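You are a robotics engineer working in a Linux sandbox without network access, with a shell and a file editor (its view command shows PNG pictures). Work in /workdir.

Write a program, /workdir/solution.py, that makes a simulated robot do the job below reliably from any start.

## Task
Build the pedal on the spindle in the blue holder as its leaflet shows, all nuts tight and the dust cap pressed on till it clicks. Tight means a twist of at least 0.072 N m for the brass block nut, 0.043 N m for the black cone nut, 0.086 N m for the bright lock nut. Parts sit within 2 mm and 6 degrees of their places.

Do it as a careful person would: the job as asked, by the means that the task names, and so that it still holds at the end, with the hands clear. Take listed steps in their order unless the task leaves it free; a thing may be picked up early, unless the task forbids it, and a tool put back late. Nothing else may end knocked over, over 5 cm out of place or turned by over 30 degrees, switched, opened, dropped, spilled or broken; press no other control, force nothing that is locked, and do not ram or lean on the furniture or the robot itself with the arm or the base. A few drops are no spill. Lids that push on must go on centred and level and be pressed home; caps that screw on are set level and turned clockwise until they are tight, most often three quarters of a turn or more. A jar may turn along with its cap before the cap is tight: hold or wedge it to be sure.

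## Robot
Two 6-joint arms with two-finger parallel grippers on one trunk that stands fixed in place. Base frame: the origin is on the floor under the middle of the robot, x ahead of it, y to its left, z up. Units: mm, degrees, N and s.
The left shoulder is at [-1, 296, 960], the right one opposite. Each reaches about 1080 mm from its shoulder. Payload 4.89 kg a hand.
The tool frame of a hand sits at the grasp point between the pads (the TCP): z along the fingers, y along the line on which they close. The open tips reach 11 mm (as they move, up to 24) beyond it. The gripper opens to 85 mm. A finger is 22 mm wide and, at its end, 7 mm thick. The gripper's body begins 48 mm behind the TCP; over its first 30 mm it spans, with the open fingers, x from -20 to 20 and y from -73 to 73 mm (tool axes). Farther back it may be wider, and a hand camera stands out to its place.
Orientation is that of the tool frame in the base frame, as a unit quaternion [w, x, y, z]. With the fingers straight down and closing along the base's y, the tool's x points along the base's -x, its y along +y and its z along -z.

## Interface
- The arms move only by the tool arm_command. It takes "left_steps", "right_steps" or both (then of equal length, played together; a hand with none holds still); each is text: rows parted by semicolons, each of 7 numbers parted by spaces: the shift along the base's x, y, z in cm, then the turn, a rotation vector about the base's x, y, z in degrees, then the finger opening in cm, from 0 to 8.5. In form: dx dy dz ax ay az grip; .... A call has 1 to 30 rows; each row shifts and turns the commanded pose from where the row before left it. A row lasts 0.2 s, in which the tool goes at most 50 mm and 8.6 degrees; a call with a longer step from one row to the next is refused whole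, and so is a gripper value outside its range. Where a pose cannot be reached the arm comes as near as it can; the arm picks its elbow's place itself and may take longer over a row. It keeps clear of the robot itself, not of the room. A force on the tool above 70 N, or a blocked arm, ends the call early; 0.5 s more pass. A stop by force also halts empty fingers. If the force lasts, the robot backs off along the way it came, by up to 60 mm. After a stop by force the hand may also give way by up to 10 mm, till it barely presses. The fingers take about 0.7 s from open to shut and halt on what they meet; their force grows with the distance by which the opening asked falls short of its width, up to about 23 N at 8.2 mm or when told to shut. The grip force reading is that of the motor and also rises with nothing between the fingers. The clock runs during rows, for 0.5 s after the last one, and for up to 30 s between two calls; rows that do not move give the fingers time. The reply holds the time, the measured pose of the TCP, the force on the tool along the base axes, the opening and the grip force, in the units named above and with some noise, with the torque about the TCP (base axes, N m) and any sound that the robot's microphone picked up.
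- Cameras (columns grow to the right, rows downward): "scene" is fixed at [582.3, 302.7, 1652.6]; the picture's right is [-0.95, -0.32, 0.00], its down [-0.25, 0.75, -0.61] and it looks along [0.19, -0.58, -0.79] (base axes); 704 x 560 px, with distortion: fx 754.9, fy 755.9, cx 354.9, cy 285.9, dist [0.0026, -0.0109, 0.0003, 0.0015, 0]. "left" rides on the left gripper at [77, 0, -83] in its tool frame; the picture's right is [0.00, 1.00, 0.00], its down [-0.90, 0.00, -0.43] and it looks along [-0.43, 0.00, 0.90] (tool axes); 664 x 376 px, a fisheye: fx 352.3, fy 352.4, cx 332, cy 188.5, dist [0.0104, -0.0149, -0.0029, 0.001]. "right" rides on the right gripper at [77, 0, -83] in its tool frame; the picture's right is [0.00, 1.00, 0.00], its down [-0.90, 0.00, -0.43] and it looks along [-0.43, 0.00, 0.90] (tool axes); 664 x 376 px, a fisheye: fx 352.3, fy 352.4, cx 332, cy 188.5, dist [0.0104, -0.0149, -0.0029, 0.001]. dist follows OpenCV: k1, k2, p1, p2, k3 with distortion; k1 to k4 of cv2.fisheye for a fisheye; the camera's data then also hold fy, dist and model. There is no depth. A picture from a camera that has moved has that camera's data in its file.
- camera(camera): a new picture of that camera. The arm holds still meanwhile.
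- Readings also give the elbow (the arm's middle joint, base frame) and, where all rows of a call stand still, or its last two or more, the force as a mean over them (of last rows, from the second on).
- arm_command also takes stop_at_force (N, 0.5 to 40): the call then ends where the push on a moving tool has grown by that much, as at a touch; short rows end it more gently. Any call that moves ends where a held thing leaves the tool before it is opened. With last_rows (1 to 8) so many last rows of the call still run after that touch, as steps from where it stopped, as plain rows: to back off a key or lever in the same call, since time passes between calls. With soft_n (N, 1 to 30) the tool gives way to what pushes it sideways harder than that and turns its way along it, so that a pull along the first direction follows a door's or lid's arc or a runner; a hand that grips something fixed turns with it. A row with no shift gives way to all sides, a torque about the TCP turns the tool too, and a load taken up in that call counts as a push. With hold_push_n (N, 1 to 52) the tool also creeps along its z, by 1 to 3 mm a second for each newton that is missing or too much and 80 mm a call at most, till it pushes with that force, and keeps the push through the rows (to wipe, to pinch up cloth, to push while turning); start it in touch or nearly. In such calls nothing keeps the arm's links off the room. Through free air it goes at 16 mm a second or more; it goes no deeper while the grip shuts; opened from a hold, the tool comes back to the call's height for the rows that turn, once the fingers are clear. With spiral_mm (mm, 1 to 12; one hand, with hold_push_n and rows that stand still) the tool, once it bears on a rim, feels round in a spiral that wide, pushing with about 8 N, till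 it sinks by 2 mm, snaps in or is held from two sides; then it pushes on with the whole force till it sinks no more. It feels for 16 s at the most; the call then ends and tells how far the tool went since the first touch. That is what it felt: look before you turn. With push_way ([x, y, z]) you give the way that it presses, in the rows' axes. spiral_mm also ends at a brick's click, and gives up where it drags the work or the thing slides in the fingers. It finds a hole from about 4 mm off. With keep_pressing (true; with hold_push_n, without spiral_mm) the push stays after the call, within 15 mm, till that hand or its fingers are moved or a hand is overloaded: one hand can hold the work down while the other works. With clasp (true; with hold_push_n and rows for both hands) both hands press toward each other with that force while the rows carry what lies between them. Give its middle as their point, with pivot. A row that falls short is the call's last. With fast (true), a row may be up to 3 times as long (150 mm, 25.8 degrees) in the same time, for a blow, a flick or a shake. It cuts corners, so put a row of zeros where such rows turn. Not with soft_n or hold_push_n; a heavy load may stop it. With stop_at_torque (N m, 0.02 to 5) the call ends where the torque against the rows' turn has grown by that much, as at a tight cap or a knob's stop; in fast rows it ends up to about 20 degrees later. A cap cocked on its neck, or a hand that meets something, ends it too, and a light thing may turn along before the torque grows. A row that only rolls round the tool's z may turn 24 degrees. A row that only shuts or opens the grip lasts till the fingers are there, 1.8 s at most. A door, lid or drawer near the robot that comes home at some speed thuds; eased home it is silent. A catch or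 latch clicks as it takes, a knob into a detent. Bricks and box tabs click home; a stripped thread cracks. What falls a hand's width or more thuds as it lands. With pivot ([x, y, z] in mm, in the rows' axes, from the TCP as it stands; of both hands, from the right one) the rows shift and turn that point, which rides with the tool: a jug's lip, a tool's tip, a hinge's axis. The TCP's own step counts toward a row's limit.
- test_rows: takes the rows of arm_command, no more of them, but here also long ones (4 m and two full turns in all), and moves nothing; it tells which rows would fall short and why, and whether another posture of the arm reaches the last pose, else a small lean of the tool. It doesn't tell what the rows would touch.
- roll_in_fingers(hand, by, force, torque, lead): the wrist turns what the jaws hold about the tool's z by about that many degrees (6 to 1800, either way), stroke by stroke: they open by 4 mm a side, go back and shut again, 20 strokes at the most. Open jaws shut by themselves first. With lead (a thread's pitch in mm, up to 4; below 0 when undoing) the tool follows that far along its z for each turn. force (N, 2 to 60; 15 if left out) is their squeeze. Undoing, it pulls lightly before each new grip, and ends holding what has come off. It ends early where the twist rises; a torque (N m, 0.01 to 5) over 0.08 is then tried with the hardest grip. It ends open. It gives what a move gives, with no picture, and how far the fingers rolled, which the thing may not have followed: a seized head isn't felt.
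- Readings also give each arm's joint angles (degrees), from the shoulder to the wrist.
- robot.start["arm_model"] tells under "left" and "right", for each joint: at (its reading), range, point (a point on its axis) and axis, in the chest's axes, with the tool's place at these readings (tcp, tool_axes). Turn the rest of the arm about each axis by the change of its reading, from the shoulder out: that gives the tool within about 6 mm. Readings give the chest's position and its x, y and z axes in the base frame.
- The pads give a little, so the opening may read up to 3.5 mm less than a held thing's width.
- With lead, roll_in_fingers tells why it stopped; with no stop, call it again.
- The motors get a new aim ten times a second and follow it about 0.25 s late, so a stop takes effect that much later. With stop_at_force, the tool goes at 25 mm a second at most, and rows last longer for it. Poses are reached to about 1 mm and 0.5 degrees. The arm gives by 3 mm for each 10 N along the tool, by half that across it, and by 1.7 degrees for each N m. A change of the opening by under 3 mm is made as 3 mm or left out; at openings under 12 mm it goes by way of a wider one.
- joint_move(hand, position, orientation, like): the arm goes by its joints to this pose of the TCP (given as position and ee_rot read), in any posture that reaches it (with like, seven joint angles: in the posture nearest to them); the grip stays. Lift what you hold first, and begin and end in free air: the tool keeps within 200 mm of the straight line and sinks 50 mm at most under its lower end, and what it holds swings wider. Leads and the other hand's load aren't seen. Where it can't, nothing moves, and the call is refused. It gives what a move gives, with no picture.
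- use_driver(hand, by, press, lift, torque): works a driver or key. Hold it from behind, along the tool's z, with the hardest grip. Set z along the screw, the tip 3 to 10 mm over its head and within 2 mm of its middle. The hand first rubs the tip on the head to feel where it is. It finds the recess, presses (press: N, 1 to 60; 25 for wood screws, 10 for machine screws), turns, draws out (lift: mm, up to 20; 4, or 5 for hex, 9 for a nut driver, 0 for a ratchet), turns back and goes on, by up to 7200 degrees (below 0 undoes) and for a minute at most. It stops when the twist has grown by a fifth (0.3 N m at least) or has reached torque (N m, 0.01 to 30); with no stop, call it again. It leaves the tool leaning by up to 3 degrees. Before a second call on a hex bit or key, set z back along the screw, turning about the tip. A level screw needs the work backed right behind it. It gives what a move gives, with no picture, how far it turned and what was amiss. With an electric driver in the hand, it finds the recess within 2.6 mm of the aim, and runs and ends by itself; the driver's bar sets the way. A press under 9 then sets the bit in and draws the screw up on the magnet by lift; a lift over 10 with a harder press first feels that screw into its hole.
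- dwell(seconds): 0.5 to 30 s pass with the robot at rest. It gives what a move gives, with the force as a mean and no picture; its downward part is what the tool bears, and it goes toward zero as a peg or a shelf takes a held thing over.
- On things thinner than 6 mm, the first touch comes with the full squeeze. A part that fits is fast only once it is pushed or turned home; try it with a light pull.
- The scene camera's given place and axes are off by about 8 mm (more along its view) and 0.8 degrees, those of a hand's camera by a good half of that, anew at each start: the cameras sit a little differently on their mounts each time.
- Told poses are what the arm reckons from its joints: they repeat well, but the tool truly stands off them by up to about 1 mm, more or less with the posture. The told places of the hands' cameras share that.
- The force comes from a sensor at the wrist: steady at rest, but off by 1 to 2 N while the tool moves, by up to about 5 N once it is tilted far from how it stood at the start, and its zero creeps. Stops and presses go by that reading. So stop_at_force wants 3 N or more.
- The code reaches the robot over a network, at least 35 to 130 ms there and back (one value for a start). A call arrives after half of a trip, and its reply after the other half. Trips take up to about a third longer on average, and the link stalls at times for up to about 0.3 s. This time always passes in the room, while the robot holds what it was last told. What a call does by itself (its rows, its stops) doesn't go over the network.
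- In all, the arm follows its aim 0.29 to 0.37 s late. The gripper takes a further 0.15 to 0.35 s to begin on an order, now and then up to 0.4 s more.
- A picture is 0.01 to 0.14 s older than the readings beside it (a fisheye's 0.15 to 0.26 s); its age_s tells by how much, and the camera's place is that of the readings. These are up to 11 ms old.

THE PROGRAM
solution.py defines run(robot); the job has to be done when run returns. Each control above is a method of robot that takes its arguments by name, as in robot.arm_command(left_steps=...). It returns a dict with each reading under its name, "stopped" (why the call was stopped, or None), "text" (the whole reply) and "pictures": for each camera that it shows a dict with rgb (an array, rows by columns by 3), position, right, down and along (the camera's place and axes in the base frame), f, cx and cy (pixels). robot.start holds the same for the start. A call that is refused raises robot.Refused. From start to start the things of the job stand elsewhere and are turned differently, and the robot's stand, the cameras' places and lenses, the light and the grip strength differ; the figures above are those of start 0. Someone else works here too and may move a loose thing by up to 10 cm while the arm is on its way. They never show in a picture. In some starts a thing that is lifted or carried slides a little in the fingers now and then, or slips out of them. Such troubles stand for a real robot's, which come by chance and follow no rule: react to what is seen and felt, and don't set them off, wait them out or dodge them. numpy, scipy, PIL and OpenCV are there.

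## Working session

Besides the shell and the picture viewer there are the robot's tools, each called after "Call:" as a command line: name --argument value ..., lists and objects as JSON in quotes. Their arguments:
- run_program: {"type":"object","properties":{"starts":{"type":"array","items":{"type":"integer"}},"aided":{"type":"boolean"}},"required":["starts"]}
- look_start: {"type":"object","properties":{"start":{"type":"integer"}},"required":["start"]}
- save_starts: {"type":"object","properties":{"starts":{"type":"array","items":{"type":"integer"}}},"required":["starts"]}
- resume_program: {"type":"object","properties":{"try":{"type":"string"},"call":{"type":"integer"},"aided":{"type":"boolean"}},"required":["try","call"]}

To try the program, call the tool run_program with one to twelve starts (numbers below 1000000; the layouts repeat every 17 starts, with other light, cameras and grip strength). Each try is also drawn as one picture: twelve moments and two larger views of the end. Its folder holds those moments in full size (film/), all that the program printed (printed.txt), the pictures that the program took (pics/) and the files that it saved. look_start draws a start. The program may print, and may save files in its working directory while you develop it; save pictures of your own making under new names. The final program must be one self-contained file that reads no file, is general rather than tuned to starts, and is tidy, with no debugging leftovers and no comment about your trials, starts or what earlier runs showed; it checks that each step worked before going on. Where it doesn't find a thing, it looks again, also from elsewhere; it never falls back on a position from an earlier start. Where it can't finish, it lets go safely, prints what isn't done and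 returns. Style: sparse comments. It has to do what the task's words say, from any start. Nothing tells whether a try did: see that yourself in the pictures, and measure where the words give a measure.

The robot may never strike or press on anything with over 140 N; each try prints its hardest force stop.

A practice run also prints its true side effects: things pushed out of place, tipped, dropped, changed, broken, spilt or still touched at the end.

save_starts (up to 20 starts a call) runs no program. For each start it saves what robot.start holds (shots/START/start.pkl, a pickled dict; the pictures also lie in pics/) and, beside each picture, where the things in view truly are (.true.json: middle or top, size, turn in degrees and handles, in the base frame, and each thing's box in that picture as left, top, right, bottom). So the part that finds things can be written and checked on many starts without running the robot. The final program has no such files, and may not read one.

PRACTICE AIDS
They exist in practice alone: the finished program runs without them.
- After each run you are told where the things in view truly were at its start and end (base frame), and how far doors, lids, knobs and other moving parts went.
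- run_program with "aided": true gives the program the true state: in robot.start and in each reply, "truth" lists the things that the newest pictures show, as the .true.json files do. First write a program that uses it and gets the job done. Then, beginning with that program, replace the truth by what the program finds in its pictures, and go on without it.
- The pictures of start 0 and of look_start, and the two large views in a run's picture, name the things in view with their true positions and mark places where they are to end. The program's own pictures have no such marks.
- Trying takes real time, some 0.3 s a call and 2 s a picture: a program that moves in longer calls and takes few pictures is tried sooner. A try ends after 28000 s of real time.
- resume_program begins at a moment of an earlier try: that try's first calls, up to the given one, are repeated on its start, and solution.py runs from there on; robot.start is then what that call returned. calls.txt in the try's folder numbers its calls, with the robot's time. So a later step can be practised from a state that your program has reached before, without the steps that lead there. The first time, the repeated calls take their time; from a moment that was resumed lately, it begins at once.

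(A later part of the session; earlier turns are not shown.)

```bash
cd /workdir/dev; cat p91_hand.py
```

```text
# ---------------------------------------------------------------- taking hold

# Width between the pads, height of the hold on the part, and how far a pad reaches below that height.
RING_HOLDS = {SEAL: (22, 2, 4), CAGE: (16.4, 1.8, 4), LOWER_CUP: (22, 0.9, 4), UPPER_CUP: (22, 10.1, 4),
              WASHER: (15.8, 1, 4), BRASS_NUT: (11, 5.5, 4.8), CONE_NUT: (13, 6.5, 4.8), LOCK_NUT: (12, 4.5, 4.2)}
PINCH_LEANS = (0, -10, 10, -22, 22, -35, 35, -48, 48, -60, 60, -72, 72)


class Grasp:
    """A way to hold a part: the tool's pose G in the part's frame. A shallow one is made by feeling for the ground."""

    def __init__(self, G, width, cost, shallow=False):
        self.G, self.width, self.cost, self.shallow = G, width, cost, shallow
        self.pitch = np.degrees(np.arctan2(-G[2, 0], -G[2, 2]))


def level_grasp(width, height, depth, yaw, lean, cost=0.0, shallow=False):
    """A hold on an upright part at height, with the pads' lowest corner depth below that."""
    slant = np.radians(abs(lean))
    inset = min(depth / (2 * np.sin(slant) + 1e-6), 11)
    back = min((depth - inset * np.sin(slant)) / np.cos(slant), 25)
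    G = pose(height * Z, hand_rot(yaw, lean)) @ pose([np.sign(lean) * (inset - 11), 0, back - pad_tip(width)])
    return Grasp(G, width, cost, shallow)


@functools.cache
def upright_grasps(shape):
    if shape in RING_HOLDS:
        width, height, depth = RING_HOLDS[shape]
        leans = ((-35, 0), (-28, 2), (-43, 2), (-52, 5), (-18, 6), (0, 8), (-62, 9), (-70, 10))
        yaws = range(0, 360, 60 if shape in NUTS else 15)
        reach = min(depth, height - 0.9) if shape in NUTS else depth
        found = [level_grasp(width, height, reach, yaw, lean, cost) for yaw in yaws for lean, cost in leans]
        if shape in NUTS:
            found += [level_grasp(width, height - 1.5, depth + 1.2, yaw, lean, cost - 0.5) for yaw in yaws for lean, cost in leans]
        elif shape is not UPPER_CUP:
            found += [level_grasp(width, 1.8, 0.8, yaw, lean, 12 - lean / 6, True) for yaw in yaws for lean in (0, -10, -18, -26, -38)]
        return found
    leans = (0, -15, 15, -30, 30, -45, -60)
    if shape is PLATE:
        return ([level_grasp(27.8, 1.3, 4.2, yaw, lean, abs(lean + 30) / 10) for yaw in (0, 180) for lean in leans[:6]]
                + [level_grasp(27.8, 2, 1, yaw, lean, 10 + abs(lean) / 6, True) for yaw in (0, 180) for lean in (0, -12, 12, -30)])
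    sides, heights, depth = {
        BARREL: ([(16, yaw) for yaw in range(0, 360, 15)], (72, 50), 14),
        CAP: ([(25.8, yaw) for yaw in range(0, 360, 15)], (14, 11), 9),
        FRAME: ([(57.6, 90), (57.6, 270)], (70, 60, 45, 30), 9),
        BLOCK: ([(24.6, 0), (21.6, 90), (24.6, 180), (21.6, 270)], (58, 66, 41), 12)}[shape]
    return [level_grasp(width, height, depth, yaw, lean, abs(lean + 10 * (shape is BARREL)) / 10 + abs(height - heights[0]) / 15)
            for (width, yaw), height, lean in itertools.product(sides, heights, leans)]


def pinch_lines(shape):
    """Where a part can be pinched: the width there, the point between the pads, the line's direction and a cost."""
    def across(width, heights, yaws=range(0, 180, 15), cost=0.0, at=0 * X):
        return [(width, at + z * Z, rz(yaw) @ Y, cost + number / 2) for number, z in enumerate(heights) for yaw in yaws]

    ends = [(shape.size[2], shape.middle, Z, 1.5)]
    if shape in NUTS:
        flats, heights = RING_HOLDS[shape][0], (shape.middle[2], shape.size[2] - 1.5)
        return across(flats, heights, (0, 60, 120)) + across(flats * 1.15, heights, (30, 90, 150), 1) + ends
    if shape in (LOWER_CUP, UPPER_CUP):
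        return ends + [line for width, z, cost in ((22, 0.9, 0), (18.8, 5, 0.5), (11.8, 9.8, 1))
                       for line in across(width, [z if shape is LOWER_CUP else 11 - z], cost=cost)]
    if shape is FRAME:
        return (across(57.6, (60, 45, 70, 33, 24), [90]) + [(2.6, np.array([x, y, 3.7]), Z, 3) for x, y in ((0, 12), (0, -12), (16, 6), (-16, 6), (16, -6), (-16, -6))]
                + [line for x in (-BOLT, BOLT) for line in across(5.6, (30, 50, 70), (0, 90), 5, x * X)])
    if shape is PLATE:
        return across(27.8, [2], [0]) + across(72, [2], [90], 3) + across(20, [2], [0], 2, BOLT * X) + across(20, [2], [0], 2, -BOLT * X)
    if shape is BLOCK:
        return ends + [line for width, yaw in ((24.6, 0), (21.6, 90)) for edge in (0, 6, -6)
                       for line in across(width, (58, 68, 41, 25, 13), [yaw], abs(edge) / 2, rz(yaw) @ X * edge)]
    heights = {BARREL: (70, 55, 40, 25, 10), CAP: (15, 10, 5)}.get(shape, [max(shape.middle[2], 1.6)])
    return across(shape.size[0], heights) + ends


def pinches(shape, T, floor):
    """Grasps for a part in any pose T, with the pads as deep as the floor under it allows."""
    found, back, rim = [], inv(T), place(T, shape.rim)
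    for width, point, line, cost in pinch_lines(shape):
        point, line, tip = place(T, point), T[:3, :3] @ line, pad_tip(width)
        ledges = (abs((rim - point) @ line) > width / 2 + 1) & (rim[:, 2] < point[2]) & (norm(np.cross(rim - point, line)) < 12)
        ground = rim[ledges, 2].max(initial=floor)
        for y, lean in itertools.product((line, -line), PINCH_LEANS) if abs(line[2]) < 0.5 else ():
            R = hand_rot(bearing(y) - 90, lean)
            R = swing(R[:, 1], y) @ R
            for aside in (0, -5, 5, -8.5, 8.5):
                most = (point[2] - ground - 1 - 11 * abs(R[2, 0]) - aside * R[2, 0] - abs(y[2]) * (width / 2 + 7)) / -R[2, 2]
                for depth in [min(most, 9)] * int(most > 0.5) + [2.5] * int(most > 5):
                    G = back @ pose(point, R) @ pose([-aside, 0, depth - tip])
                    q = place(inv(G), shape.rim)
                    if not ((abs(q[:, 0]) < 12) & (q[:, 2] < tip + 0.5) & (abs(q[:, 1]) > width / 2 + 1)).any():
                        found.append(Grasp(G, width, cost + 4 / (depth + 0.5) + aside ** 2 / 30 + abs(lean) / 40, most < 2 and ground == floor))
    return found


def tilt_of(shape, down):
    tilt = angle_between(down, -Z)
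    return np.minimum(tilt, 180 - tilt) if shape in REVERSIBLE else tilt


@functools.cache
def release_poses():
    return np.array([pose(R=hand_rot(0, lean)) for lean in range(-72, 73)])


def release(shape, hold, width):
    """How best to put a held part down so that it ends up upright: cost, its pose when let go and once settled."""
    hands, boxes = release_poses(), hand_boxes(width + 7)
    poses = hands @ hold
    downs = -poses[:, 2, :3]
    rests = shape.settled(downs)
    lowest = lambda T, P: (T[:, 2, :3] @ P.T).min(1) + T[:, 2, 3]
    part, pads, body = lowest(poses, shape.rim), lowest(hands, corners(boxes[:2])), lowest(hands, corners(boxes[2:]))
    drop, topple, tilt = np.maximum(part - pads, 0), angle_between(downs, rests), tilt_of(shape, rests)
    unsure = ndimage.maximum_filter1d(tilt, 21) - ndimage.minimum_filter1d(tilt, 21) > 20
    cost = tilt / 6 + topple / 15 + drop / 2.5 + abs(np.arange(-72, 73)) / 60
    cost[(body < np.minimum(part, pads) + 2) | (topple > 45) | (drop > 10)] = np.inf
    cost[((tilt < 45) & ((topple > 2) | (drop > 2)) if max(shape.size) > 75 else unsure)] = np.inf
    k = np.argmin(cost)
    there = shifted(poses[k], -place(poses[k], shape.middle) * [1, 1, 0] - min(part[k], pads[k]) * Z)
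    return cost[k], there, resting(shape, swing(poses[k, :3, :3] @ rests[k], -Z) @ poses[k, :3, :3])


def stretch(T, way, length, step=6.0):
    return np.array([shifted(T, way * d) for d in np.linspace(0, length, int(np.ceil(length / step)) + 1)])


def hand_yaw(T):
    return bearing(np.cross(T[:3, 1], Z))


class Handler(Worker):
    def way_in(self, part, grasp, others):
        """How to come at a part with a grasp, clear of the other things' points: (cost, opening, way out), or None."""
        world, T = self.world, part.T @ grasp.G
        if T[2, 2] > -0.28 or abs(T[2, 1]) > 0.5 or world.clearance(T, grasp.width + 4, others) < 0.3 or world.room(T) < 0:
            return None
        everything = np.vstack([others, place(part.T, part.shape.skin).astype(np.float32)])
        for gap, extra in ((5, 0), (3, 1), (2, 3)):
            opening = min(grasp.width + 2 * gap, 85)
            for way in (Z, -T[:3, 2]):
                path = stretch(T, way, 45)
                least = world.clearance(path, opening, everything, floor=0.8)
                if least >= 0.8:
                    out = stretch(shifted(T, 4 * Z), way, 56)
                    if min(world.room(path).min(), world.room(out).min()) >= 0 and world.clearance(out, grasp.width, others, floor=0.8) >= 0.8:
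                        return extra + max(0, 2.5 - least) + max(0, 20 - world.room(T)) / 10 + 5 * abs(T[2, 1]), opening, way
        return None

    def choose(self, part, options, onward):
        """Of the options (cost, the part's pose, grasp), the best that can take the part and for which onward has a plan."""
        best, known, start = None, {}, part.T
        others = self.world.points([part])
        others = others[norm(others - part.middle) < 340]
        for cost, part.T, grasp in sorted(options, key=lambda option: option[0]):
            if cost == np.inf or best and cost + min(plan[0] for plan in known.values() if plan) >= best[0]:
                break
            key = tuple((rz(-hand_yaw(grasp.G) * (part.shape in ROUND + NUTS)) @ grasp.G[:3]).round(1).flat)
            way = self.way_in(part, grasp, others) if known.get(key, True) else None
            if way and key not in known:
                known[key] = onward(inv(grasp.G), grasp.width)
            if way and known[key]:
                cost += way[0] + known[key][0] + abs(wrap(hand_yaw(part.T @ grasp.G) - 90)) / 120
                if best is None or cost < best[0]:
                    best = cost, part.T, grasp, way[1], way[2]
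        part.T = best[1] if best else start
        print('  choose', part.name, len(options), best and (round(best[0], 1), best[2].width, 'pitch', round(best[2].pitch), 'on pad', (place(inv(best[2].G), part.shape.middle) - Z * pad_tip(best[2].width)).round(1), round(hand_yaw(part.T @ best[2].G)), best[3], best[4]))  #dbg
        return best and best[2:]

    def way_to_use(self, part, onward):
        """A grasp with which a part can go straight to its place."""
        shape = part.shape
        if part.T[2, 2] > 0.99:
            return self.choose(part, [(grasp.cost, part.T, grasp) for grasp in upright_grasps(shape)], onward)
        ends = [part.T, part.T @ end_for_end(shape)][:(shape in TALL) * (1 + (shape in REVERSIBLE))]
        return self.choose(part, [(grasp.cost + abs(grasp.pitch) / 10, T, grasp) for T in ends for grasp in pinches(shape, T, self.floor_under(part))
                                  if abs(grasp.G[2, 1]) < 0.01 and -73 < grasp.pitch < 33 and grasp.width > 10], onward)

    def way_to_shift(self, part):
        """A grasp with which a part can be put on the free table, as nearly upright as may be."""
        grasps = pinches(part.shape, part.T, self.floor_under(part)) + upright_grasps(part.shape) * int(part.T[2, 2] > 0.99)
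        options = [(grasp.cost + release(part.shape, inv(grasp.G), grasp.width)[0], part.T, grasp) for grasp in grasps]
        return self.choose(part, options, lambda hold, width: self.way_to_rest(part, hold, width))

    def way_to_drag(self, part):
        """How to draw a hemmed-in part into the open with the shut fingertips on its top: the hand's pose, way in and shift."""
        world, skin, P = self.world, place(part.T, part.shape.skin), self.world.points([part])
        P = P[norm(P - part.middle) < 340]
        low, high = skin[:, 2].min(), skin[:, 2].max()
        obstacles, ways = cKDTree(P[P[:, 2] > low + 1]), []
        for heading in range(0, 360, 30) if high - low < 30 else ():
            way = world.site[:3, :3] @ rz(heading) @ X
            gaps = [obstacles.query(skin + d * way)[0].min() for d in range(0, 41, 4)]
            if min(gaps) > min(gaps[0], 2) - 0.7 and gaps[-1] > gaps[0]:
                ways.append((gaps[-1], way))
        for _, way in sorted(ways, key=lambda found: -found[0]):
            tops = skin[skin[:, 2] > high - 0.8]
            tops = [T[:3, 3] for T in distinct(map(pose, tops[np.argsort(norm(tops - part.middle - 2 * way))]), 0 * Z, 2.5, 12)]
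            for top, lean, yaw in itertools.product(tops, (0, -25, 25, -42, 42, -52, -61), (0, 30, -30, 60, -60, 90, -90, 180)):
                T = pose(top, hand_rot(bearing(way) + yaw + 180 * (lean > 0), lean)) @ pose([-11 * np.sign(lean), 0, -pad_tip(0)])
                for back in (Z, -T[:3, 2]):
                    path = np.concatenate([stretch(T, back, 40), stretch(T, way, 40), stretch(shifted(T, 40 * way), Z, 30)])
                    if world.room(path).min() >= 0 and world.clearance(path, 0, P, floor=0.8) >= 0.8:
                        return T, back, 40 * way
        return None

    def drag(self, part, T, way, shift):
        arm, part.doubtful = self.arm, True
        arm.fingers(0)
        self.travel(shifted(T, 40 * way))
        self.close_in(shifted(T, 3 * Z), way, 37)
        touched = arm.shift(-6 * Z, step=0.8, stop_at_force=3)
        print('  drag', part.name, bool(touched), arm.p - T[:3, 3], shift, angle_between(T[:3, 2], -Z))  #dbg
        if touched and abs(arm.p[2] - T[2, 3]) < 2.5:
            arm.shift(shift, step=3, hold_push_n=4, push_way=[0, 0, -1])
            part.T = shifted(part.T, shift)
            part.T = shifted(part.T, Z * (self.floor_under(part) - place(part.T, part.shape.rim)[:, 2].min()))
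            way = Z
        arm.shift(30 * way, step=10)

    def floor_under(self, part):
        return self.world.support(place(part.T, part.shape.rim)).min()

    def close_in(self, T, way, distance, force=6):
        """Comes to T against way from distance away, in shorter and shorter legs that trim the sideways error."""
        for left in [d for d in (9, 2.5) if d < distance - 2] + [0]:
            if self.arm.line(shifted(T, way * left), step=5 if left > 5 else 1.3, stop_at_force=force):
                return False
        return True

    def grips(self):
        return self.arm.width > self.arm.grip + 2.5

    def check_grip(self):
        if not self.grips():
            raise Slipped('the %s has left the fingers' % self.held.name)

    def pick(self, part, grasp, opening, way):
        arm, shape = self.arm, part.shape
        checked, part.doubtful = part.checked, True
        arm.fingers(opening)
        self.travel(shifted(part.T @ grasp.G, way * 45))
        view = self.look()
        T, score = fit(shape, part.T, [view], upright_freedom(1.5, 0, 2 * (shape not in ROUND)), fineness(shape))
        print('  pre', part.name, T[:3, 3] - part.T[:3, 3], round(score, 2))  #dbg
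        show('pre ' + part.name, view, [(shape, T)])  #dbg
        if score > 0.3 and norm(T[:3, 3] - part.T[:3, 3]) < (2 if checked else 4):
            part.T = T
        elif not checked or score < 0.2:
            raise Failed('the %s is not seen where it was' % part.name)
        goal = part.T @ grasp.G
        if not self.close_in(goal, way, 45) and norm(arm.p - goal[:3, 3]) > 2:
            arm.shift(30 * way, step=10)
            raise Failed('the hand met something on its way to the ' + part.name)
        if grasp.shallow:
            arm.fingers(grasp.width + 4)
            arm.shift(-3 * Z, step=0.5, stop_at_force=3)
        self.hold = inv(arm.T) @ part.T
        arm.fingers(max(grasp.width - 9, 0))
        arm.feel()
        print('  width', arm.width, grasp.width, arm.p - goal[:3, 3], arm.force)  #dbg
        if abs(arm.width - grasp.width) > 2.6:
            arm.fingers(opening)
            arm.shift(45 * way, step=10)
            raise Failed('the fingers did not get the ' + part.name)
        point = place(grasp.G, [0, 0, pad_tip(grasp.width)])
        R = swing(self.hold[:3, :3] @ grasp.G[:3, 1], Y) @ self.hold[:3, :3]
        self.hold = pose(place(self.hold, point) * [1, 0, 1] - R @ point, R)
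        self.held, self.grasp = part, grasp
        if arm.shift(4 * Z + 6 * way, step=3, stop_at_force=20) or arm.shift(50 * way, step=12):
            self.check_grip()
            raise Failed('the %s is caught' % part.name)
        self.check_grip()

    def measure_hold(self, view):
        """Finds how the held part lies between the fingers, which may have let it slide."""
        self.check_grip()
        shape, side = self.held.shape, view.tool[:3, 1]
        P, ahead = view.tool @ self.hold, unit(np.cross(side, Z))
        long = shape in TALL + (PLATE,)
        near = freedom([0.6 * side, 1.2 * ahead], [1.2 * side] * long + [Z] * (shape is PLATE))
        wide = freedom([0.6 * side, 3 * ahead] + [3 * Z] * (shape in TALL), [5 * side] + [4 * Z] * (shape is PLATE))
        Q, score = fit(shape, P, [view], near, fineness(shape))
        slid, slid_score = fit(shape, P, [view], wide, fineness(shape), rounds=3, tries=60)
        axes = np.array([ahead, side, Z]).T  #dbg
        print('  inhand', *[x for A, s in ((Q, score), (slid, slid_score)) for x in ((place(A, shape.middle) - place(P, shape.middle)) @ axes, (turn_of(A[:3, :3] @ P[:3, :3].T) @ axes)[1:].round(1), round(s, 2))])  #dbg
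        if slid_score > max(score + (0.05 if shape is FRAME else 0.1), 0.4):
            Q = slid
        self.hold = inv(view.tool) @ Q
        return Q

    def let_go(self, T):
        self.arm.fingers(self.grasp.width + 7)
        self.held.T, self.held = T, None

    def way_to_rest(self, part, hold, width):
        """Where on the free table a part held so can be put down: (cost, its poses when let go and once settled), or None."""
        world = self.world
        cost, there, rest = release(part.shape, hold, width)
        hand, P = there @ inv(hold), world.points([part])
        upright = tilt_of(part.shape, -rest[2, :3]) < 20
        heading = 90 - hand_yaw(hand) if upright else 90 - bearing(rest[:, 2])
        for number, spot in enumerate(world.free_spots(part)[:10] if cost < np.inf else ()):
            for yaw in heading + np.array([0, -90, 180, 90] if upright else [0, 45, -45, 90, 180, -90]):
                at = pose(spot, rz(yaw))
                T = shifted(at @ hand, Z)
                if world.room(stretch(T, Z, 60)).min() > 10 and world.clearance(stretch(T, -T[:3, 2], 40), width + 7, P, floor=0.5) >= 0.5:
                    return number / 10, at @ there, at @ rest
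        return None

    def set_down(self):
        """Puts the held part on a free spot, upright if it can, where it can be taken afresh."""
        arm, part = self.arm, self.held
        plan = self.way_to_rest(part, self.hold, self.grasp.width)
        if plan is None:
            raise Failed('there is no spot to put the %s down' % part.name)
        self.travel(shifted(plan[1], 28 * Z) @ inv(self.hold))
        view = self.look()
        Q = self.measure_hold(view)
        show('stand', view, [(part.shape, Q)])  #dbg
        arm.line(shifted(plan[1], 14 * Z) @ inv(self.hold), step=4, stop_at_force=3)
        touched = arm.line(shifted(plan[1], -9 * Z) @ inv(self.hold), step=1.2, stop_at_force=3)
        print('  set', bool(touched), (arm.T @ self.hold)[:3, 3] - plan[1][:3, 3], 'tilt', angle_between(plan[1][:3, 2], Z).round(), angle_between(plan[2][:3, 2], Z).round())  #dbg
        self.check_grip()
        self.let_go(plan[2])
        arm.shift(-40 * arm.T[:3, 2], step=10)
        part.doubtful = True

    def fetch(self, part, onward=None):
        """Takes a part with a hold for which onward has a plan, after putting it right on the table if need be.

        Without onward it only gets the part to stand upright."""
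        for _ in range(7):
            if self.held:
                self.set_down()
            part.checked = part.T is None or part.doubtful
            if part.checked:
                self.locate(part)
            if onward is None and part.T[2, 2] > 0.97:
                return None
            plan = onward and self.way_to_use(part, onward)
            if plan:
                return self.pick(part, *plan)
            plan = self.way_to_shift(part)
            if plan:
                self.pick(part, *plan)
                continue
            plan = onward and self.way_to_drag(part)
            if not plan:
                part.doubtful = True
                break
            self.drag(part, *plan)
        raise Failed('the %s cannot be reached' % part.name)

    def withdraw(self):
        """After a mishap: takes note of a lost part and raises the hand clear of the work."""
        arm, world = self.arm, self.world
        arm.feel()
        if self.held and not self.grips():
            self.held.T, self.held = None, None
        lowest = arm.p[2] - 25 if self.held is None else place(arm.T @ self.hold, self.held.shape.skin)[:, 2].min()
        rise = world.table + SPINDLE_TOP + 12 - lowest
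        if rise > 0:
            path = stretch(arm.T, Z, rise)
            ways = [T for T, room in zip(path, np.minimum.accumulate(world.room(path))) if room > -5] or [arm.T]
            if arm.line(ways[-1], step=5, stop_at_force=15) and not self.held:
                arm.shift(-30 * arm.T[:3, 2], step=5, stop_at_force=15)
        if self.held and not self.grips():
            self.held.T, self.held = None, None
```

```bash
cd /workdir/dev; cat p92_job.py
```

```text
# ---------------------------------------------------------------- building

class Step:
    """A part's place: its height over the holder's underside, or on a bolt (0 for both) over the frame's."""

    def __init__(self, name, height, bolt=None, probe=None, twist=None):
        self.name, self.height, self.bolt, self.twist = name, height, bolt, twist
        self.probe = probe  # finger opening and height at which the fingertips meet the seated ring


PITCH, THREAD, PLATE_HEIGHT = 1.0, 6.0, 86.9
STEPS = [Step('dust seal', 29.4, probe=(17.5, 33.4)), Step('ball cage', 33.2, probe=(12.2, 36.8)),
         Step('lower cup', 33.3, probe=(15.5, 39.4)), Step('frame', 33.6), Step('barrel', 39.6),
         Step('tread block', 5, bolt=1), Step('tread block', 5, bolt=-1), Step('end plate', PLATE_HEIGHT, bolt=0),
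         Step('brass nut', 89.6, bolt=1, twist=0.072), Step('brass nut', 89.6, bolt=-1, twist=0.072),
         Step('upper cup', 114.8, probe=(15.5, 125.8)), Step('ball cage', 121.4, probe=(12.2, 125.8)),
         Step('cone nut', 126.2, twist=0.043), Step('washer', 135.2, probe=(12.2, 137.3)),
         Step('lock nut', 137.1, twist=0.086), Step('dust cap', 126)]
SEARCH = [0.8 * ring * (rz(360 * k / count) @ X) for ring, count in ((1, 6), (2, 10), (3, 14)) for k in range(count)]


class Builder(Handler):
    def part(self, name, fitted=False):
        return next(p for p in self.world.parts if p.name == name and p.fitted == fitted)

    def pedal(self, skip=()):
        return [(p.shape, p.T) for p in self.world.parts if p.fitted and p not in skip] + [(SPINDLE, self.world.holder)]

    def target(self, step):
        """Where a step's part comes to rest on its rod, and the rod's tip: its shape, pose and height."""
        if step.bolt is None:
            base, tip = self.world.holder, SPINDLE_TIP
        elif step.twist:
            base, tip = self.part('end plate', True).T @ pose(-PLATE_HEIGHT * Z), BOLT_TIPS[step.bolt]
        else:
            base, tip = self.part('frame', True).T, BOLT_TIPS[step.bolt]
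        seat = base @ pose([BOLT * (step.bolt or 0), 0, step.height + THREAD * bool(step.twist)])
        return seat, tip, base, base[2, 3] + tip.bounds[1, 2]

    def way_down(self, part, hold, width, seat, top):
        """How to bring a held part down a rod from height top: (cost, the part's pose at its seat, drop left), or None."""
        world, options = self.world, []
        P = world.points([part])
        P = P[norm(P - seat[:3, 3]) < 330]
        above = world.table + SPINDLE_TOP + 10 - seat[2, 3]
        for spin in range(0, 360, 15) if part.shape in ROUND + NUTS else (0, 180):
            T = seat @ pose(R=rz(spin)) @ inv(hold)
            room = world.room(np.array([T, shifted(T, Z * (above + 10)), self.sighting(T, above), shifted(T, -40 * T[:3, 2])])).min()
            if room >= 0:
                options.append((abs(wrap(hand_yaw(T) - 90)) / 90 + max(0, 20 - room) / 10, spin, T))
        most = 0 if part.shape in NUTS + (CAP,) else min(13, max(top - seat[2, 3] - 3, 0))
        best = None
        for cost, spin, T in sorted(options, key=lambda option: option[0]):
            if best and cost > best[0]:
                break
            drop = np.inf
            for rise in np.r_[np.arange(above, 13, -6), 13, 11, 9:-1:-1]:
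                if min(world.clearance(shifted(T, Z * rise), w, P) for w in (width, width + 7)) < 1:
                    break
                drop = rise
            if drop <= most and (best is None or cost + drop / 4 < best[0]):
                if world.clearance(stretch(shifted(T, Z * drop), -T[:3, 2], 40), width + 7, P, floor=1) >= 1:
                    best = cost + drop / 4, pose(R=rz(spin)), drop
        return best

    @staticmethod
    def sighting(T, rise, aside=28):
        """The hand above T and to one side, so that its camera sees the rod beside the held part."""
        return shifted(T, rise * Z + aside * unit(np.cross(T[:3, 1], Z)))

    def sight(self, step, spin):
        """Looks at the held part and the rod's tip in one picture; returns the part's seat as seen from there."""
        world, shape, looks = self.world, self.held.shape, 0
        for aside in (28, 42, -30, 56, -44, 20):
            seat, tip, base, _ = self.target(step)
            T = self.sighting(seat @ spin @ inv(self.hold), world.table + SPINDLE_TOP + 10 - seat[2, 3], aside)
            around = place(inv(T @ self.hold) @ base, rings(3.5, [0]) + tip.solids[0].bounds.mean(0))
            hidden = shape.hides(around, place(inv(self.hold), self.mount[:3, 3])).any() and shape is not PLATE
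            if (hidden and (looks or aside != 20)) or not self.route(T):
                continue
            self.travel(T)
            view, looks = self.look(), looks + 1
            held = [(shape, self.measure_hold(view))]
            if shape is BRASS_NUT:
                plate = self.part('end plate', True)
                T, score = fit(PLATE, plate.T, [view], upright_freedom(1, 0, 2.5), 1.1, others=held + self.pedal([plate]))
                print('  plate', (T - plate.T)[:2, 3], bearing(T[:, 0]).round(1), round(score, 2))  #dbg
                plate.T = T if score > 0.5 else plate.T
                seat, tip, base, _ = self.target(step)
            ways = upright_freedom(0.9 if looks == 1 else 1.3, 0, 1.0 * (shape is PLATE))
            T, score = fit(tip, base, [view], ways, 0.5, rounds=1, others=held + self.pedal())
            off = norm((T @ inv(base) @ seat - seat)[:3, 3])
            print('  rod', aside, (T @ inv(base) @ seat - seat)[:2, 3], round(score, 2))  #dbg
            show('hand', view, held + [(tip, T)], place(held[0][1], shape.middle * .6) - aside * .36 * np.cross(view.tool[:3, 1], Z), 110 if shape in TALL or shape is PLATE else 75)  #dbg
            if score > 0.42 + 0.06 * off and off < 3.5:
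                return T @ inv(base) @ seat @ spin
            if looks == 3:
                break
        if not looks:
            raise Failed('there is no clear way to the spindle')
        return seat @ spin

    def lower(self, seat, top, drop, taps):
        """Brings the held part down its rod, tapping round where it catches; returns how far above its seat it ends."""
        arm, world, shape = self.arm, self.world, self.held.shape
        end, slack = seat[2, 3] + drop, arm.force
        catches = [top, end + 3] + [world.table + SHOULDER] * (shape in (CAGE, LOWER_CUP, UPPER_CUP)) + [top - 19.5] * (shape is BLOCK)
        at = lambda z, d=0, yaw=0: shifted(seat, Z * (z - seat[2, 3]) + d) @ pose(R=rz(yaw)) @ inv(self.hold)
        height = lambda: (arm.T @ self.hold)[2, 3]

        def descend(to, d=0, yaw=0):
            heights = [height()]
            while heights[-1] > to:
                slow = any(-3.5 < heights[-1] - z < 6 for z in catches)
                heights.append(max(heights[-1] - (1.2 if slow else 4), to))
            stopped = arm.follow(np.array([arm.T] + [at(z, d, yaw) for z in heights[1:] or heights]), stop_at_force=3.5)
            self.check_grip()
            return not stopped

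        arm.line(at(world.table + SPINDLE_TOP + 10))
        if top - end < 6:
            # A nut goes on only a little way, so the rod's tip is first felt with its rim.
            aside = 2.5 * arm.T[:3, 1]
            if not (descend(top + 5, aside) and descend(top - 2, aside)) and height() > top - 1.5:
                print('  rim', round(height() - top, 1))  #dbg
                self.hold = inv(arm.T) @ shifted(arm.T @ self.hold, Z * (top - height()))
            arm.line(at(top + 4, aside))
            arm.line(at(top + 3))
        for to in (top + 7, top + 2.5, end - 2):
            if to < height() and not descend(to):
                break
        for _ in range(4):
            print('  lower', (height() - world.table).round(1), 'end', round(end - world.table, 1), (arm.p - at(height())[:3, 3])[:2], arm.force)  #dbg
            first = stuck = height()
            if stuck < end + 1.4:
                break
            on_tip = stuck > top - 3
            slides_home = shape in ROUND and shape not in TALL and abs(stuck - world.table - SHOULDER) > 3
            for number, d in enumerate([0 * X] + SEARCH[:taps if on_tip else 0 if slides_home else 16]):
                yaw = (0, 2.5, -2.5)[number % 3] * (shape is BLOCK and not on_tip)
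                arm.line(at(stuck + 2.8, d, yaw))
                if shape in NUTS and arm.force[2] < slack[2] - 4:
                    return 0.0
                if number and not on_tip and (arm.force - slack) @ unit(d) < -3.5:
                    continue
                descend(max(stuck - 3.5, end - 2), d, yaw)
                if height() < max(stuck - 2.4, end + 1.3):
                    print('   found', number, d[:2], round(height() - stuck, 1))  #dbg
                    seat = shifted(seat, d) @ pose(R=rz(yaw))
                    break
                stuck = np.clip(height(), stuck, first + 1)
            else:
                arm.line(at(stuck + 2.8))
                descend(end - 2)
                break
            if height() > end + 1.3:
                descend(end - 2)
        return height() - seat[2, 3]

    def put_on(self, part, step, attempt):
        """Brings a part onto its rod and lets it go there."""
        arm = self.arm
        seat, _, _, top = self.target(step)
        onward = lambda hold, width: self.way_down(part, hold, width, seat, top)
        if self.held and attempt % 3 == 2:
            self.set_down()
        if not self.held:
            self.fetch(part, onward)
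        plan = onward(self.hold, self.grasp.width)
        if plan is None:
            self.set_down()
            raise Failed('the %s lay badly in the fingers' % part.name)
        seat, drop = self.sight(step, plan[1]), plan[2]
        arm.clicked = False
        try:
            left = self.lower(seat, top, drop, 30 if attempt else 16)
        except Slipped:
            left = 0.0
        show('down', self.look(), [(part.shape, arm.T @ self.hold)])  #dbg
        # A block that stops a little high has only slid in the fingers: nothing down there could catch it.
        if left > drop + (8 if part.shape is BLOCK else 1.5) and (seat[2, 3] + left > top - 12 or not step.probe):
            raise Failed('the %s did not go down its rod' % part.name)
        if part.shape is CAP and self.grips():
            arm.rows(np.zeros((6, 3)), hold_push_n=8, push_way=[0, 0, -1])
        self.let_go(pose([*(arm.T @ self.hold)[:2, 3], seat[2, 3]], seat[:3, :3]) if step.twist else seat)
        part.fitted = True
        if not step.probe:
            arm.shift(-40 * arm.T[:3, 2], step=12)

    def press_home(self, part, opening, top):
        """Feels with the fingertips astride the spindle how high a ring lies, and rubs it in if it hangs; False if it isn't there."""
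        arm, there = self.arm, False
        if norm((arm.p - part.middle)[:2]) > 25 or self.grasp not in upright_grasps(part.shape):
            self.grasp = min(upright_grasps(part.shape), key=lambda grasp: grasp.cost + abs(wrap(hand_yaw(grasp.G) - 90)))
            arm.fingers(self.grasp.width + 7)
            self.travel(shifted(pose(part.T[:3, 3]) @ self.grasp.G, 20 * Z))
        else:
            arm.shift(Z * (part.shape.size[2] + 7), step=6)
        seated = pose(self.world.holder[:3, 3]) @ level_grasp(opening, top, 0, hand_yaw(arm.T), self.grasp.pitch).G
        arm.line(shifted(seated, Z * max(arm.p[2] - seated[2, 3], 7)), step=6)
        arm.fingers(opening)
        arm.line(shifted(seated, Z * min(arm.p[2] - seated[2, 3], 12)), step=3, stop_at_force=3)
        for radius in (0.9, 1.3, 1.6, 1.3, None):
            arm.line(shifted(seated, -4 * Z), step=1.2, stop_at_force=3)
            high = arm.p[2] - seated[2, 3]
            there |= high > -1.6 or arm.width > opening + 1.5
            print('  probe', part.name, round(high, 1), arm.force, arm.width)  #dbg
            if high < 1.7 or radius is None:
                break
            ring = [shifted(seated, Z * (high - 0.8) + radius * (rz(a) @ X)) for a in range(0, 720, 45)]
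            arm.follow(np.array([arm.T] + ring + [shifted(seated, Z * (high + 2.5))]))
        arm.shift(6 * Z, step=6)
        arm.fingers(self.grasp.width + 7)
        arm.shift(-40 * arm.T[:3, 2], step=12)
        if high >= 1.7:
            print('The %s lies %.1f mm high' % (part.name, high))
        return there

    def seen_in_place(self, part):
        """Looks at the pedal from two sides, and from two more if in doubt, for whether a part is in its place."""
        ways = upright_freedom(0.8, 1.2, 2 * (part.shape not in ROUND))
        for first in (30, -120):
            views = self.views_of(part.middle + 20 * Z * (part.shape in TALL), 2, first)
            T, score = fit(part.shape, part.T, views, ways, fineness(part.shape), others=self.pedal([part]))
            print('  seat', part.name, T[:3, 3] - part.T[:3, 3], wrap(bearing(T[:, 0]) - bearing(part.T[:, 0])).round(1), round(score, 2))  #dbg
            for view in views: show('seat', view, [(part.shape, T)])  #dbg
            if score > 0.3 and norm((T - part.T)[:3, 3]) < 3:
                if part.shape is FRAME:
                    part.T = pose([*self.world.holder[:2, 3], part.T[2, 3]], T[:3, :3])
                return True
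        return False

    def reach_nut(self, nut, look):
        """Brings the upright hand astride a nut's flats, with the wrist wound back for a long turn."""
        arm, world = self.arm, self.world
        flats, P = RING_HOLDS[nut.shape][0], world.points([nut])
        P = P[norm(P - nut.middle) < 120]
        level = max(nut.shape.size[2] - 5, 1.5) + pad_tip(flats)
        hand = lambda yaw, rise=0: pose(nut.T[:3, 3] + Z * (level + rise), hand_rot(yaw))
        clear = lambda poses: world.clearance(np.array(poses), flats + 7, P, floor=1.2) >= 1.2
        first = arm.kin.solve(hand(0))[0][0] + 168
        yaws = first - (first - bearing(nut.T[:, 0])) % 60 - np.array([0, 60, 120])
        yaw = next((yaw for yaw in yaws if clear([hand(yaw)])), yaws[0])
        rise = next((r for r in (0, 9, 18, 27) if (r > 10 or not look) and clear([hand(a, r) for a in range(0, 180, 15)])), 36)
        if norm((arm.p - nut.middle)[:2]) > 4 or arm.T[2, 2] > -0.999:
            arm.fingers(flats + 7)
            self.travel(hand(yaw, rise))
        else:
            if rise:
                arm.shift(Z * (hand(0, rise)[2, 3] - arm.p[2]), step=12)
            arm.spin(yaw - arm.joints[0] + arm.joints[-1])
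        if look:
            view = self.look()
            ways = freedom([0.8 * view.tool[:3, 1], 0.8 * view.tool[:3, 0] if nut.shape is BRASS_NUT else Z], [4 * Z])
            T, score = max((fit(nut.shape, nut.T @ pose(R=rz(a)), [view], ways, 1.0, others=self.pedal([nut])) for a in (0, 20, -20)),
                           key=lambda found: found[1])
            print('   nut', (T - nut.T)[:3, 3], wrap(bearing(T[:, 0]) - bearing(nut.T[:, 0]), 60).round(1), round(score, 2))  #dbg
            show('nut', view, [(nut.shape, T)])  #dbg
            if score > 0.35 and norm((T - nut.T)[:3, 3]) < 4:
                nut.T = T
                yaw += wrap(bearing(T[:, 0]) - yaw, 60)
                yaw -= 60 * (yaw > first + 2)
        if rise:
            arm.line(hand(yaw, 7), step=5, stop_at_force=5)
        arm.line(hand(yaw), step=1.8, stop_at_force=4)
        if arm.p[2] > hand(yaw)[2, 3] + 2.5:
            raise Failed('the fingers met something beside the ' + nut.name)

    def tighten(self, nut, step):
        """Runs a nut down in long turns until it stops, and twists it there until it is tight; False if it isn't there."""
        arm, flats = self.arm, RING_HOLDS[nut.shape][0]
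        floor = self.target(step)[0][2, 3] - THREAD
        stopped, firm, twists = False, 0, []
        for stroke in range(32):
            self.reach_nut(nut, stopped or stroke % 3 == 0 or stroke == 1)
            zero = self.resting_twist() if stopped else 0
            arm.fingers(flats - 9)
            there = flats - 1.5 < arm.width < flats * 1.16 + 1.5
            before, high = arm.joints[-1], nut.T[2, 3] - floor
            z0 = arm.p[2]  #dbg
            twist, cammed = self.wrench(zero, 2.1 * step.twist) if there and stopped else (0, False)
            if twist > step.twist + 0.025:
                firm += 1 + cammed + 3 * (twist > 2.1 * step.twist)
            if twist > 0.055:
                twists.append(twist)
            elif there:
                speed = 8 if high < 1.3 else 22 if stroke else 11
                stopped = arm.spin(arm.joints[-1] - 166, speed, hold_push_n=3, stop_at_torque=0.065)
            turned = arm.joints[-1] - before
            nut.T = pose(nut.T[:3, 3] - Z * np.clip(PITCH * turned / 360, 0, max(high, 0)), rz(-turned * (not cammed)) @ nut.T[:3, :3])
            print('  stroke', stroke, 'z', round(nut.T[2, 3] - self.world.table, 1), 'dz', round(arm.p[2] - z0, 1), round(turned), bool(stopped), arm.width, arm.force, arm.moment[2])  #dbg
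            stopped = bool(stopped) or high < 0.3
            arm.fingers(flats + 7)
            if not there or firm >= 4 or len(twists) > 6:
                break
        arm.shift(36 * Z, step=12)
        if there and not twists:
            raise Hopeless('the %s does not get tight' % nut.name)
        if there and (max(twists) < step.twist + 0.02 or high > 2):
            print('The %s may not be home: it held %.3f N m, %.1f mm above its place' % (nut.name, max(twists), high))
        nut.T[2, 3] = floor
        return there

    def resting_twist(self):
        readings = []
        for _ in range(3):
            self.arm.rows(np.zeros(3))
            readings.append(self.arm.moment[2])
        return np.mean(readings)

    def wrench(self, zero, goal):
        """Turns the gripped nut on in small steps; returns the twist reached, and whether its corners forced the fingers apart."""
        arm, twists, narrowest = self.arm, [0.0], self.arm.width
        for _ in range(7):
            arm.spin(-3.5)
            twists.append(arm.moment[2] - zero)
            narrowest = min(narrowest, arm.width)
            cammed = arm.width > narrowest + 1
            if cammed or np.mean(twists[-2:]) > goal or len(twists) > 4 and max(twists) < 0.04:
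                break
        print('  twist', np.round(twists[1:], 3), round(zero, 3), narrowest, arm.width)  #dbg
        return np.convolve(twists, [0.5, 0.5]).max(), cammed

    def centre_cap(self, T):
        """Centres the cap between the fingers at T, and works it round if it has clicked; False if it isn't there."""
        arm, width = self.arm, CAP.size[0]
        arm.fingers(width + 10)
        self.travel(shifted(T, 26 * Z))
        there = self.close_in(T, Z, 26, 4)
        if there:
            arm.fingers(width - 9)
            there = abs(arm.width - width) < 2
        if there and arm.clicked:
            ring = [3.5 * rz(a) @ X + 2 * Z for a in range(0, 720, 45)]
            arm.rows(np.diff([0 * X] + ring + [0 * X], axis=0))
        print('  cap', there, arm.p - T[:3, 3], arm.force, arm.width)  #dbg
        arm.fingers(width + 10)
        arm.shift(26 * Z, step=8)
        return there

    def press_cap(self, cap):
        """Presses the cap till it clicks and stays down, leaning another way each time that its rim catches."""
        arm, holder = self.arm, self.world.holder
        over = lambda height, opening: pose([*holder[:2, 3], cap.T[2, 3] + height + pad_tip(opening)], hand_rot(bearing(holder[:, 0])))

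        def touch():
            arm.line(over(CAP.size[2] - 6, 0), step=1.5, stop_at_force=3)
            arm.rows(np.zeros((6, 3)), hold_push_n=6)
            return arm.p[2]

        tops, latched = [], 0
        for lean in [0 * X] + [rz(a) @ Y for a in (180, 0, 90, 270, 225, 45, 135, 315)] * 2:
            if (tops or not arm.clicked) and not self.centre_cap(over(12, CAP.size[0])):
                return False
            arm.fingers(0)
            self.travel(over(CAP.size[2] + 13, 0))
            rest = arm.feel()
            tops.append(touch())
            for force in (12, 18, 24, 30, 36, 42, 48, 52, 52):
                was_home = arm.clicked and force > 18
                give = 0.3 * (arm.force - rest + lean * min(force, 30) / 4) * [1, 1, 0]
                arm.rows(np.outer([0.5, 0.5, 0, 0, 0, 0], give), hold_push_n=force)
                print('  press', force, arm.p - over(CAP.size[2], 0)[:3, 3], arm.force - rest)  #dbg
                if was_home:
                    break
            arm.shift(26 * Z, step=3)
            sunk = max(tops) - touch()
            arm.shift(20 * Z, step=3)
            print('  sunk', round(sunk, 1), arm.clicked)  #dbg
            latched += arm.clicked
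            if arm.clicked and (sunk > 0.85 or latched > 2):
                return True
        return arm.clicked

    def square_up(self):
        """Turns the pedal, by one of its blocks, back from the holder's pins to the middle."""
        arm, holder, plate = self.arm, self.world.holder, self.part('end plate', True)
        T = holder @ pose([-BOLT - 3, 0, 103 + pad_tip(24)], hand_rot(0))
        arm.fingers(42)
        for _ in range(4):
            self.travel(shifted(T, 32 * Z))
            found, score = fit(PLATE, plate.T, [self.look()], upright_freedom(1, 0, 2.5), 1.1, others=self.pedal([plate]))
            askew = wrap(bearing(found[:, 0]) - bearing(holder[:, 0]), 180)
            print('  square', round(askew, 1), round(score, 2))  #dbg
            if score < 0.35 or abs(askew) < 2 or not self.close_in(T, Z, 32, 4):
                break
            arm.fingers(20)
            arm.shift(holder[:3, 1] * BOLT * np.radians(askew), step=0.5, stop_at_force=4)
            print('   turned', arm.width, arm.force, arm.p - T[:3, 3])  #dbg
            arm.fingers(42)
            arm.shift(32 * Z, step=12)
        self.travel(shifted(T, 45 * Z))
        for part in self.world.parts:
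            if part.fitted:
                x, _, z = place(inv(holder), part.T[:3, 3])
                part.T = holder @ pose([BOLT * round(x / BOLT), 0, z])

    def secure(self, part, step):
        """Makes a part fast where that is asked for; tells whether it is in its place."""
        if step.probe:
            return self.press_home(part, *step.probe)
        if step.twist:
            return self.tighten(part, step)
        return self.press_cap(part) if part.shape is CAP else self.seen_in_place(part)

    def persist(self, action, times):
        """Calls action with the number of the attempt until it goes through; tells whether it did."""
        for attempt in range(times):
            try:
                action(attempt)
                return True
            except Failed as trouble:
                print('Trying again:', trouble)
                self.withdraw()
        return False

    def prepare(self):
        """Stands up the blocks and the cap if they lie, before the pedal is in the way."""
        lies = lambda part: part.T is not None and part.T[2, 2] < 0.97
        for part in self.world.parts:
            if part.shape in (BLOCK, CAP) and lies(part) and self.way_to_shift(part):
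                self.persist(lambda attempt: self.fetch(part), 3)
                if self.held and not self.persist(lambda attempt: self.set_down(), 3):
                    raise Hopeless('the %s cannot be put down' % part.name)
        self.world.parts.sort(key=lambda part: not lies(part))

    def do(self, step):
        part = self.part(step.name)

        def fit_part(attempt):
            try:
                if not part.fitted:
                    self.put_on(part, step, attempt)
            except Lost:
                # A part that is nowhere on the bench may have dropped onto its rod.
                part.T, part.fitted = self.target(step)[0], True
                if self.secure(part, step):
                    return
                part.T, part.fitted = None, False
                raise
            if not self.secure(part, step):
                part.fitted, part.doubtful = False, True
                part.T = part.T if part.shape in TALL else None
                raise Failed('the %s is not in its place' % part.name)

        if not self.persist(fit_part, 12):
            raise Hopeless('the %s could not be fitted' % step.name)
        if part.shape is UPPER_CUP:
            self.persist(lambda attempt: self.square_up(), 2)

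    def retire(self):
        """Puts down what is still held and takes the hand clear of the work."""
        if self.world.table is not None:
            self.withdraw()
            if self.held:
                self.persist(lambda attempt: self.set_down(), 3)
            self.persist(lambda attempt: self.travel(self.world.site @ pose([-200, 0, 250], hand_rot(0))), 3)


def run(robot):
    builder, left = Builder(robot), list(STEPS)
    try:
        builder.survey()
        builder.prepare()
        while left:
            builder.do(left[0])
            left.pop(0)
        print('The pedal is built.')
    except (Failed, Hopeless, robot.Refused) as trouble:
        print('Stopped: %s. Not done: %s.' % (trouble, ', '.join(step.name for step in left)))
    builder.retire()
```

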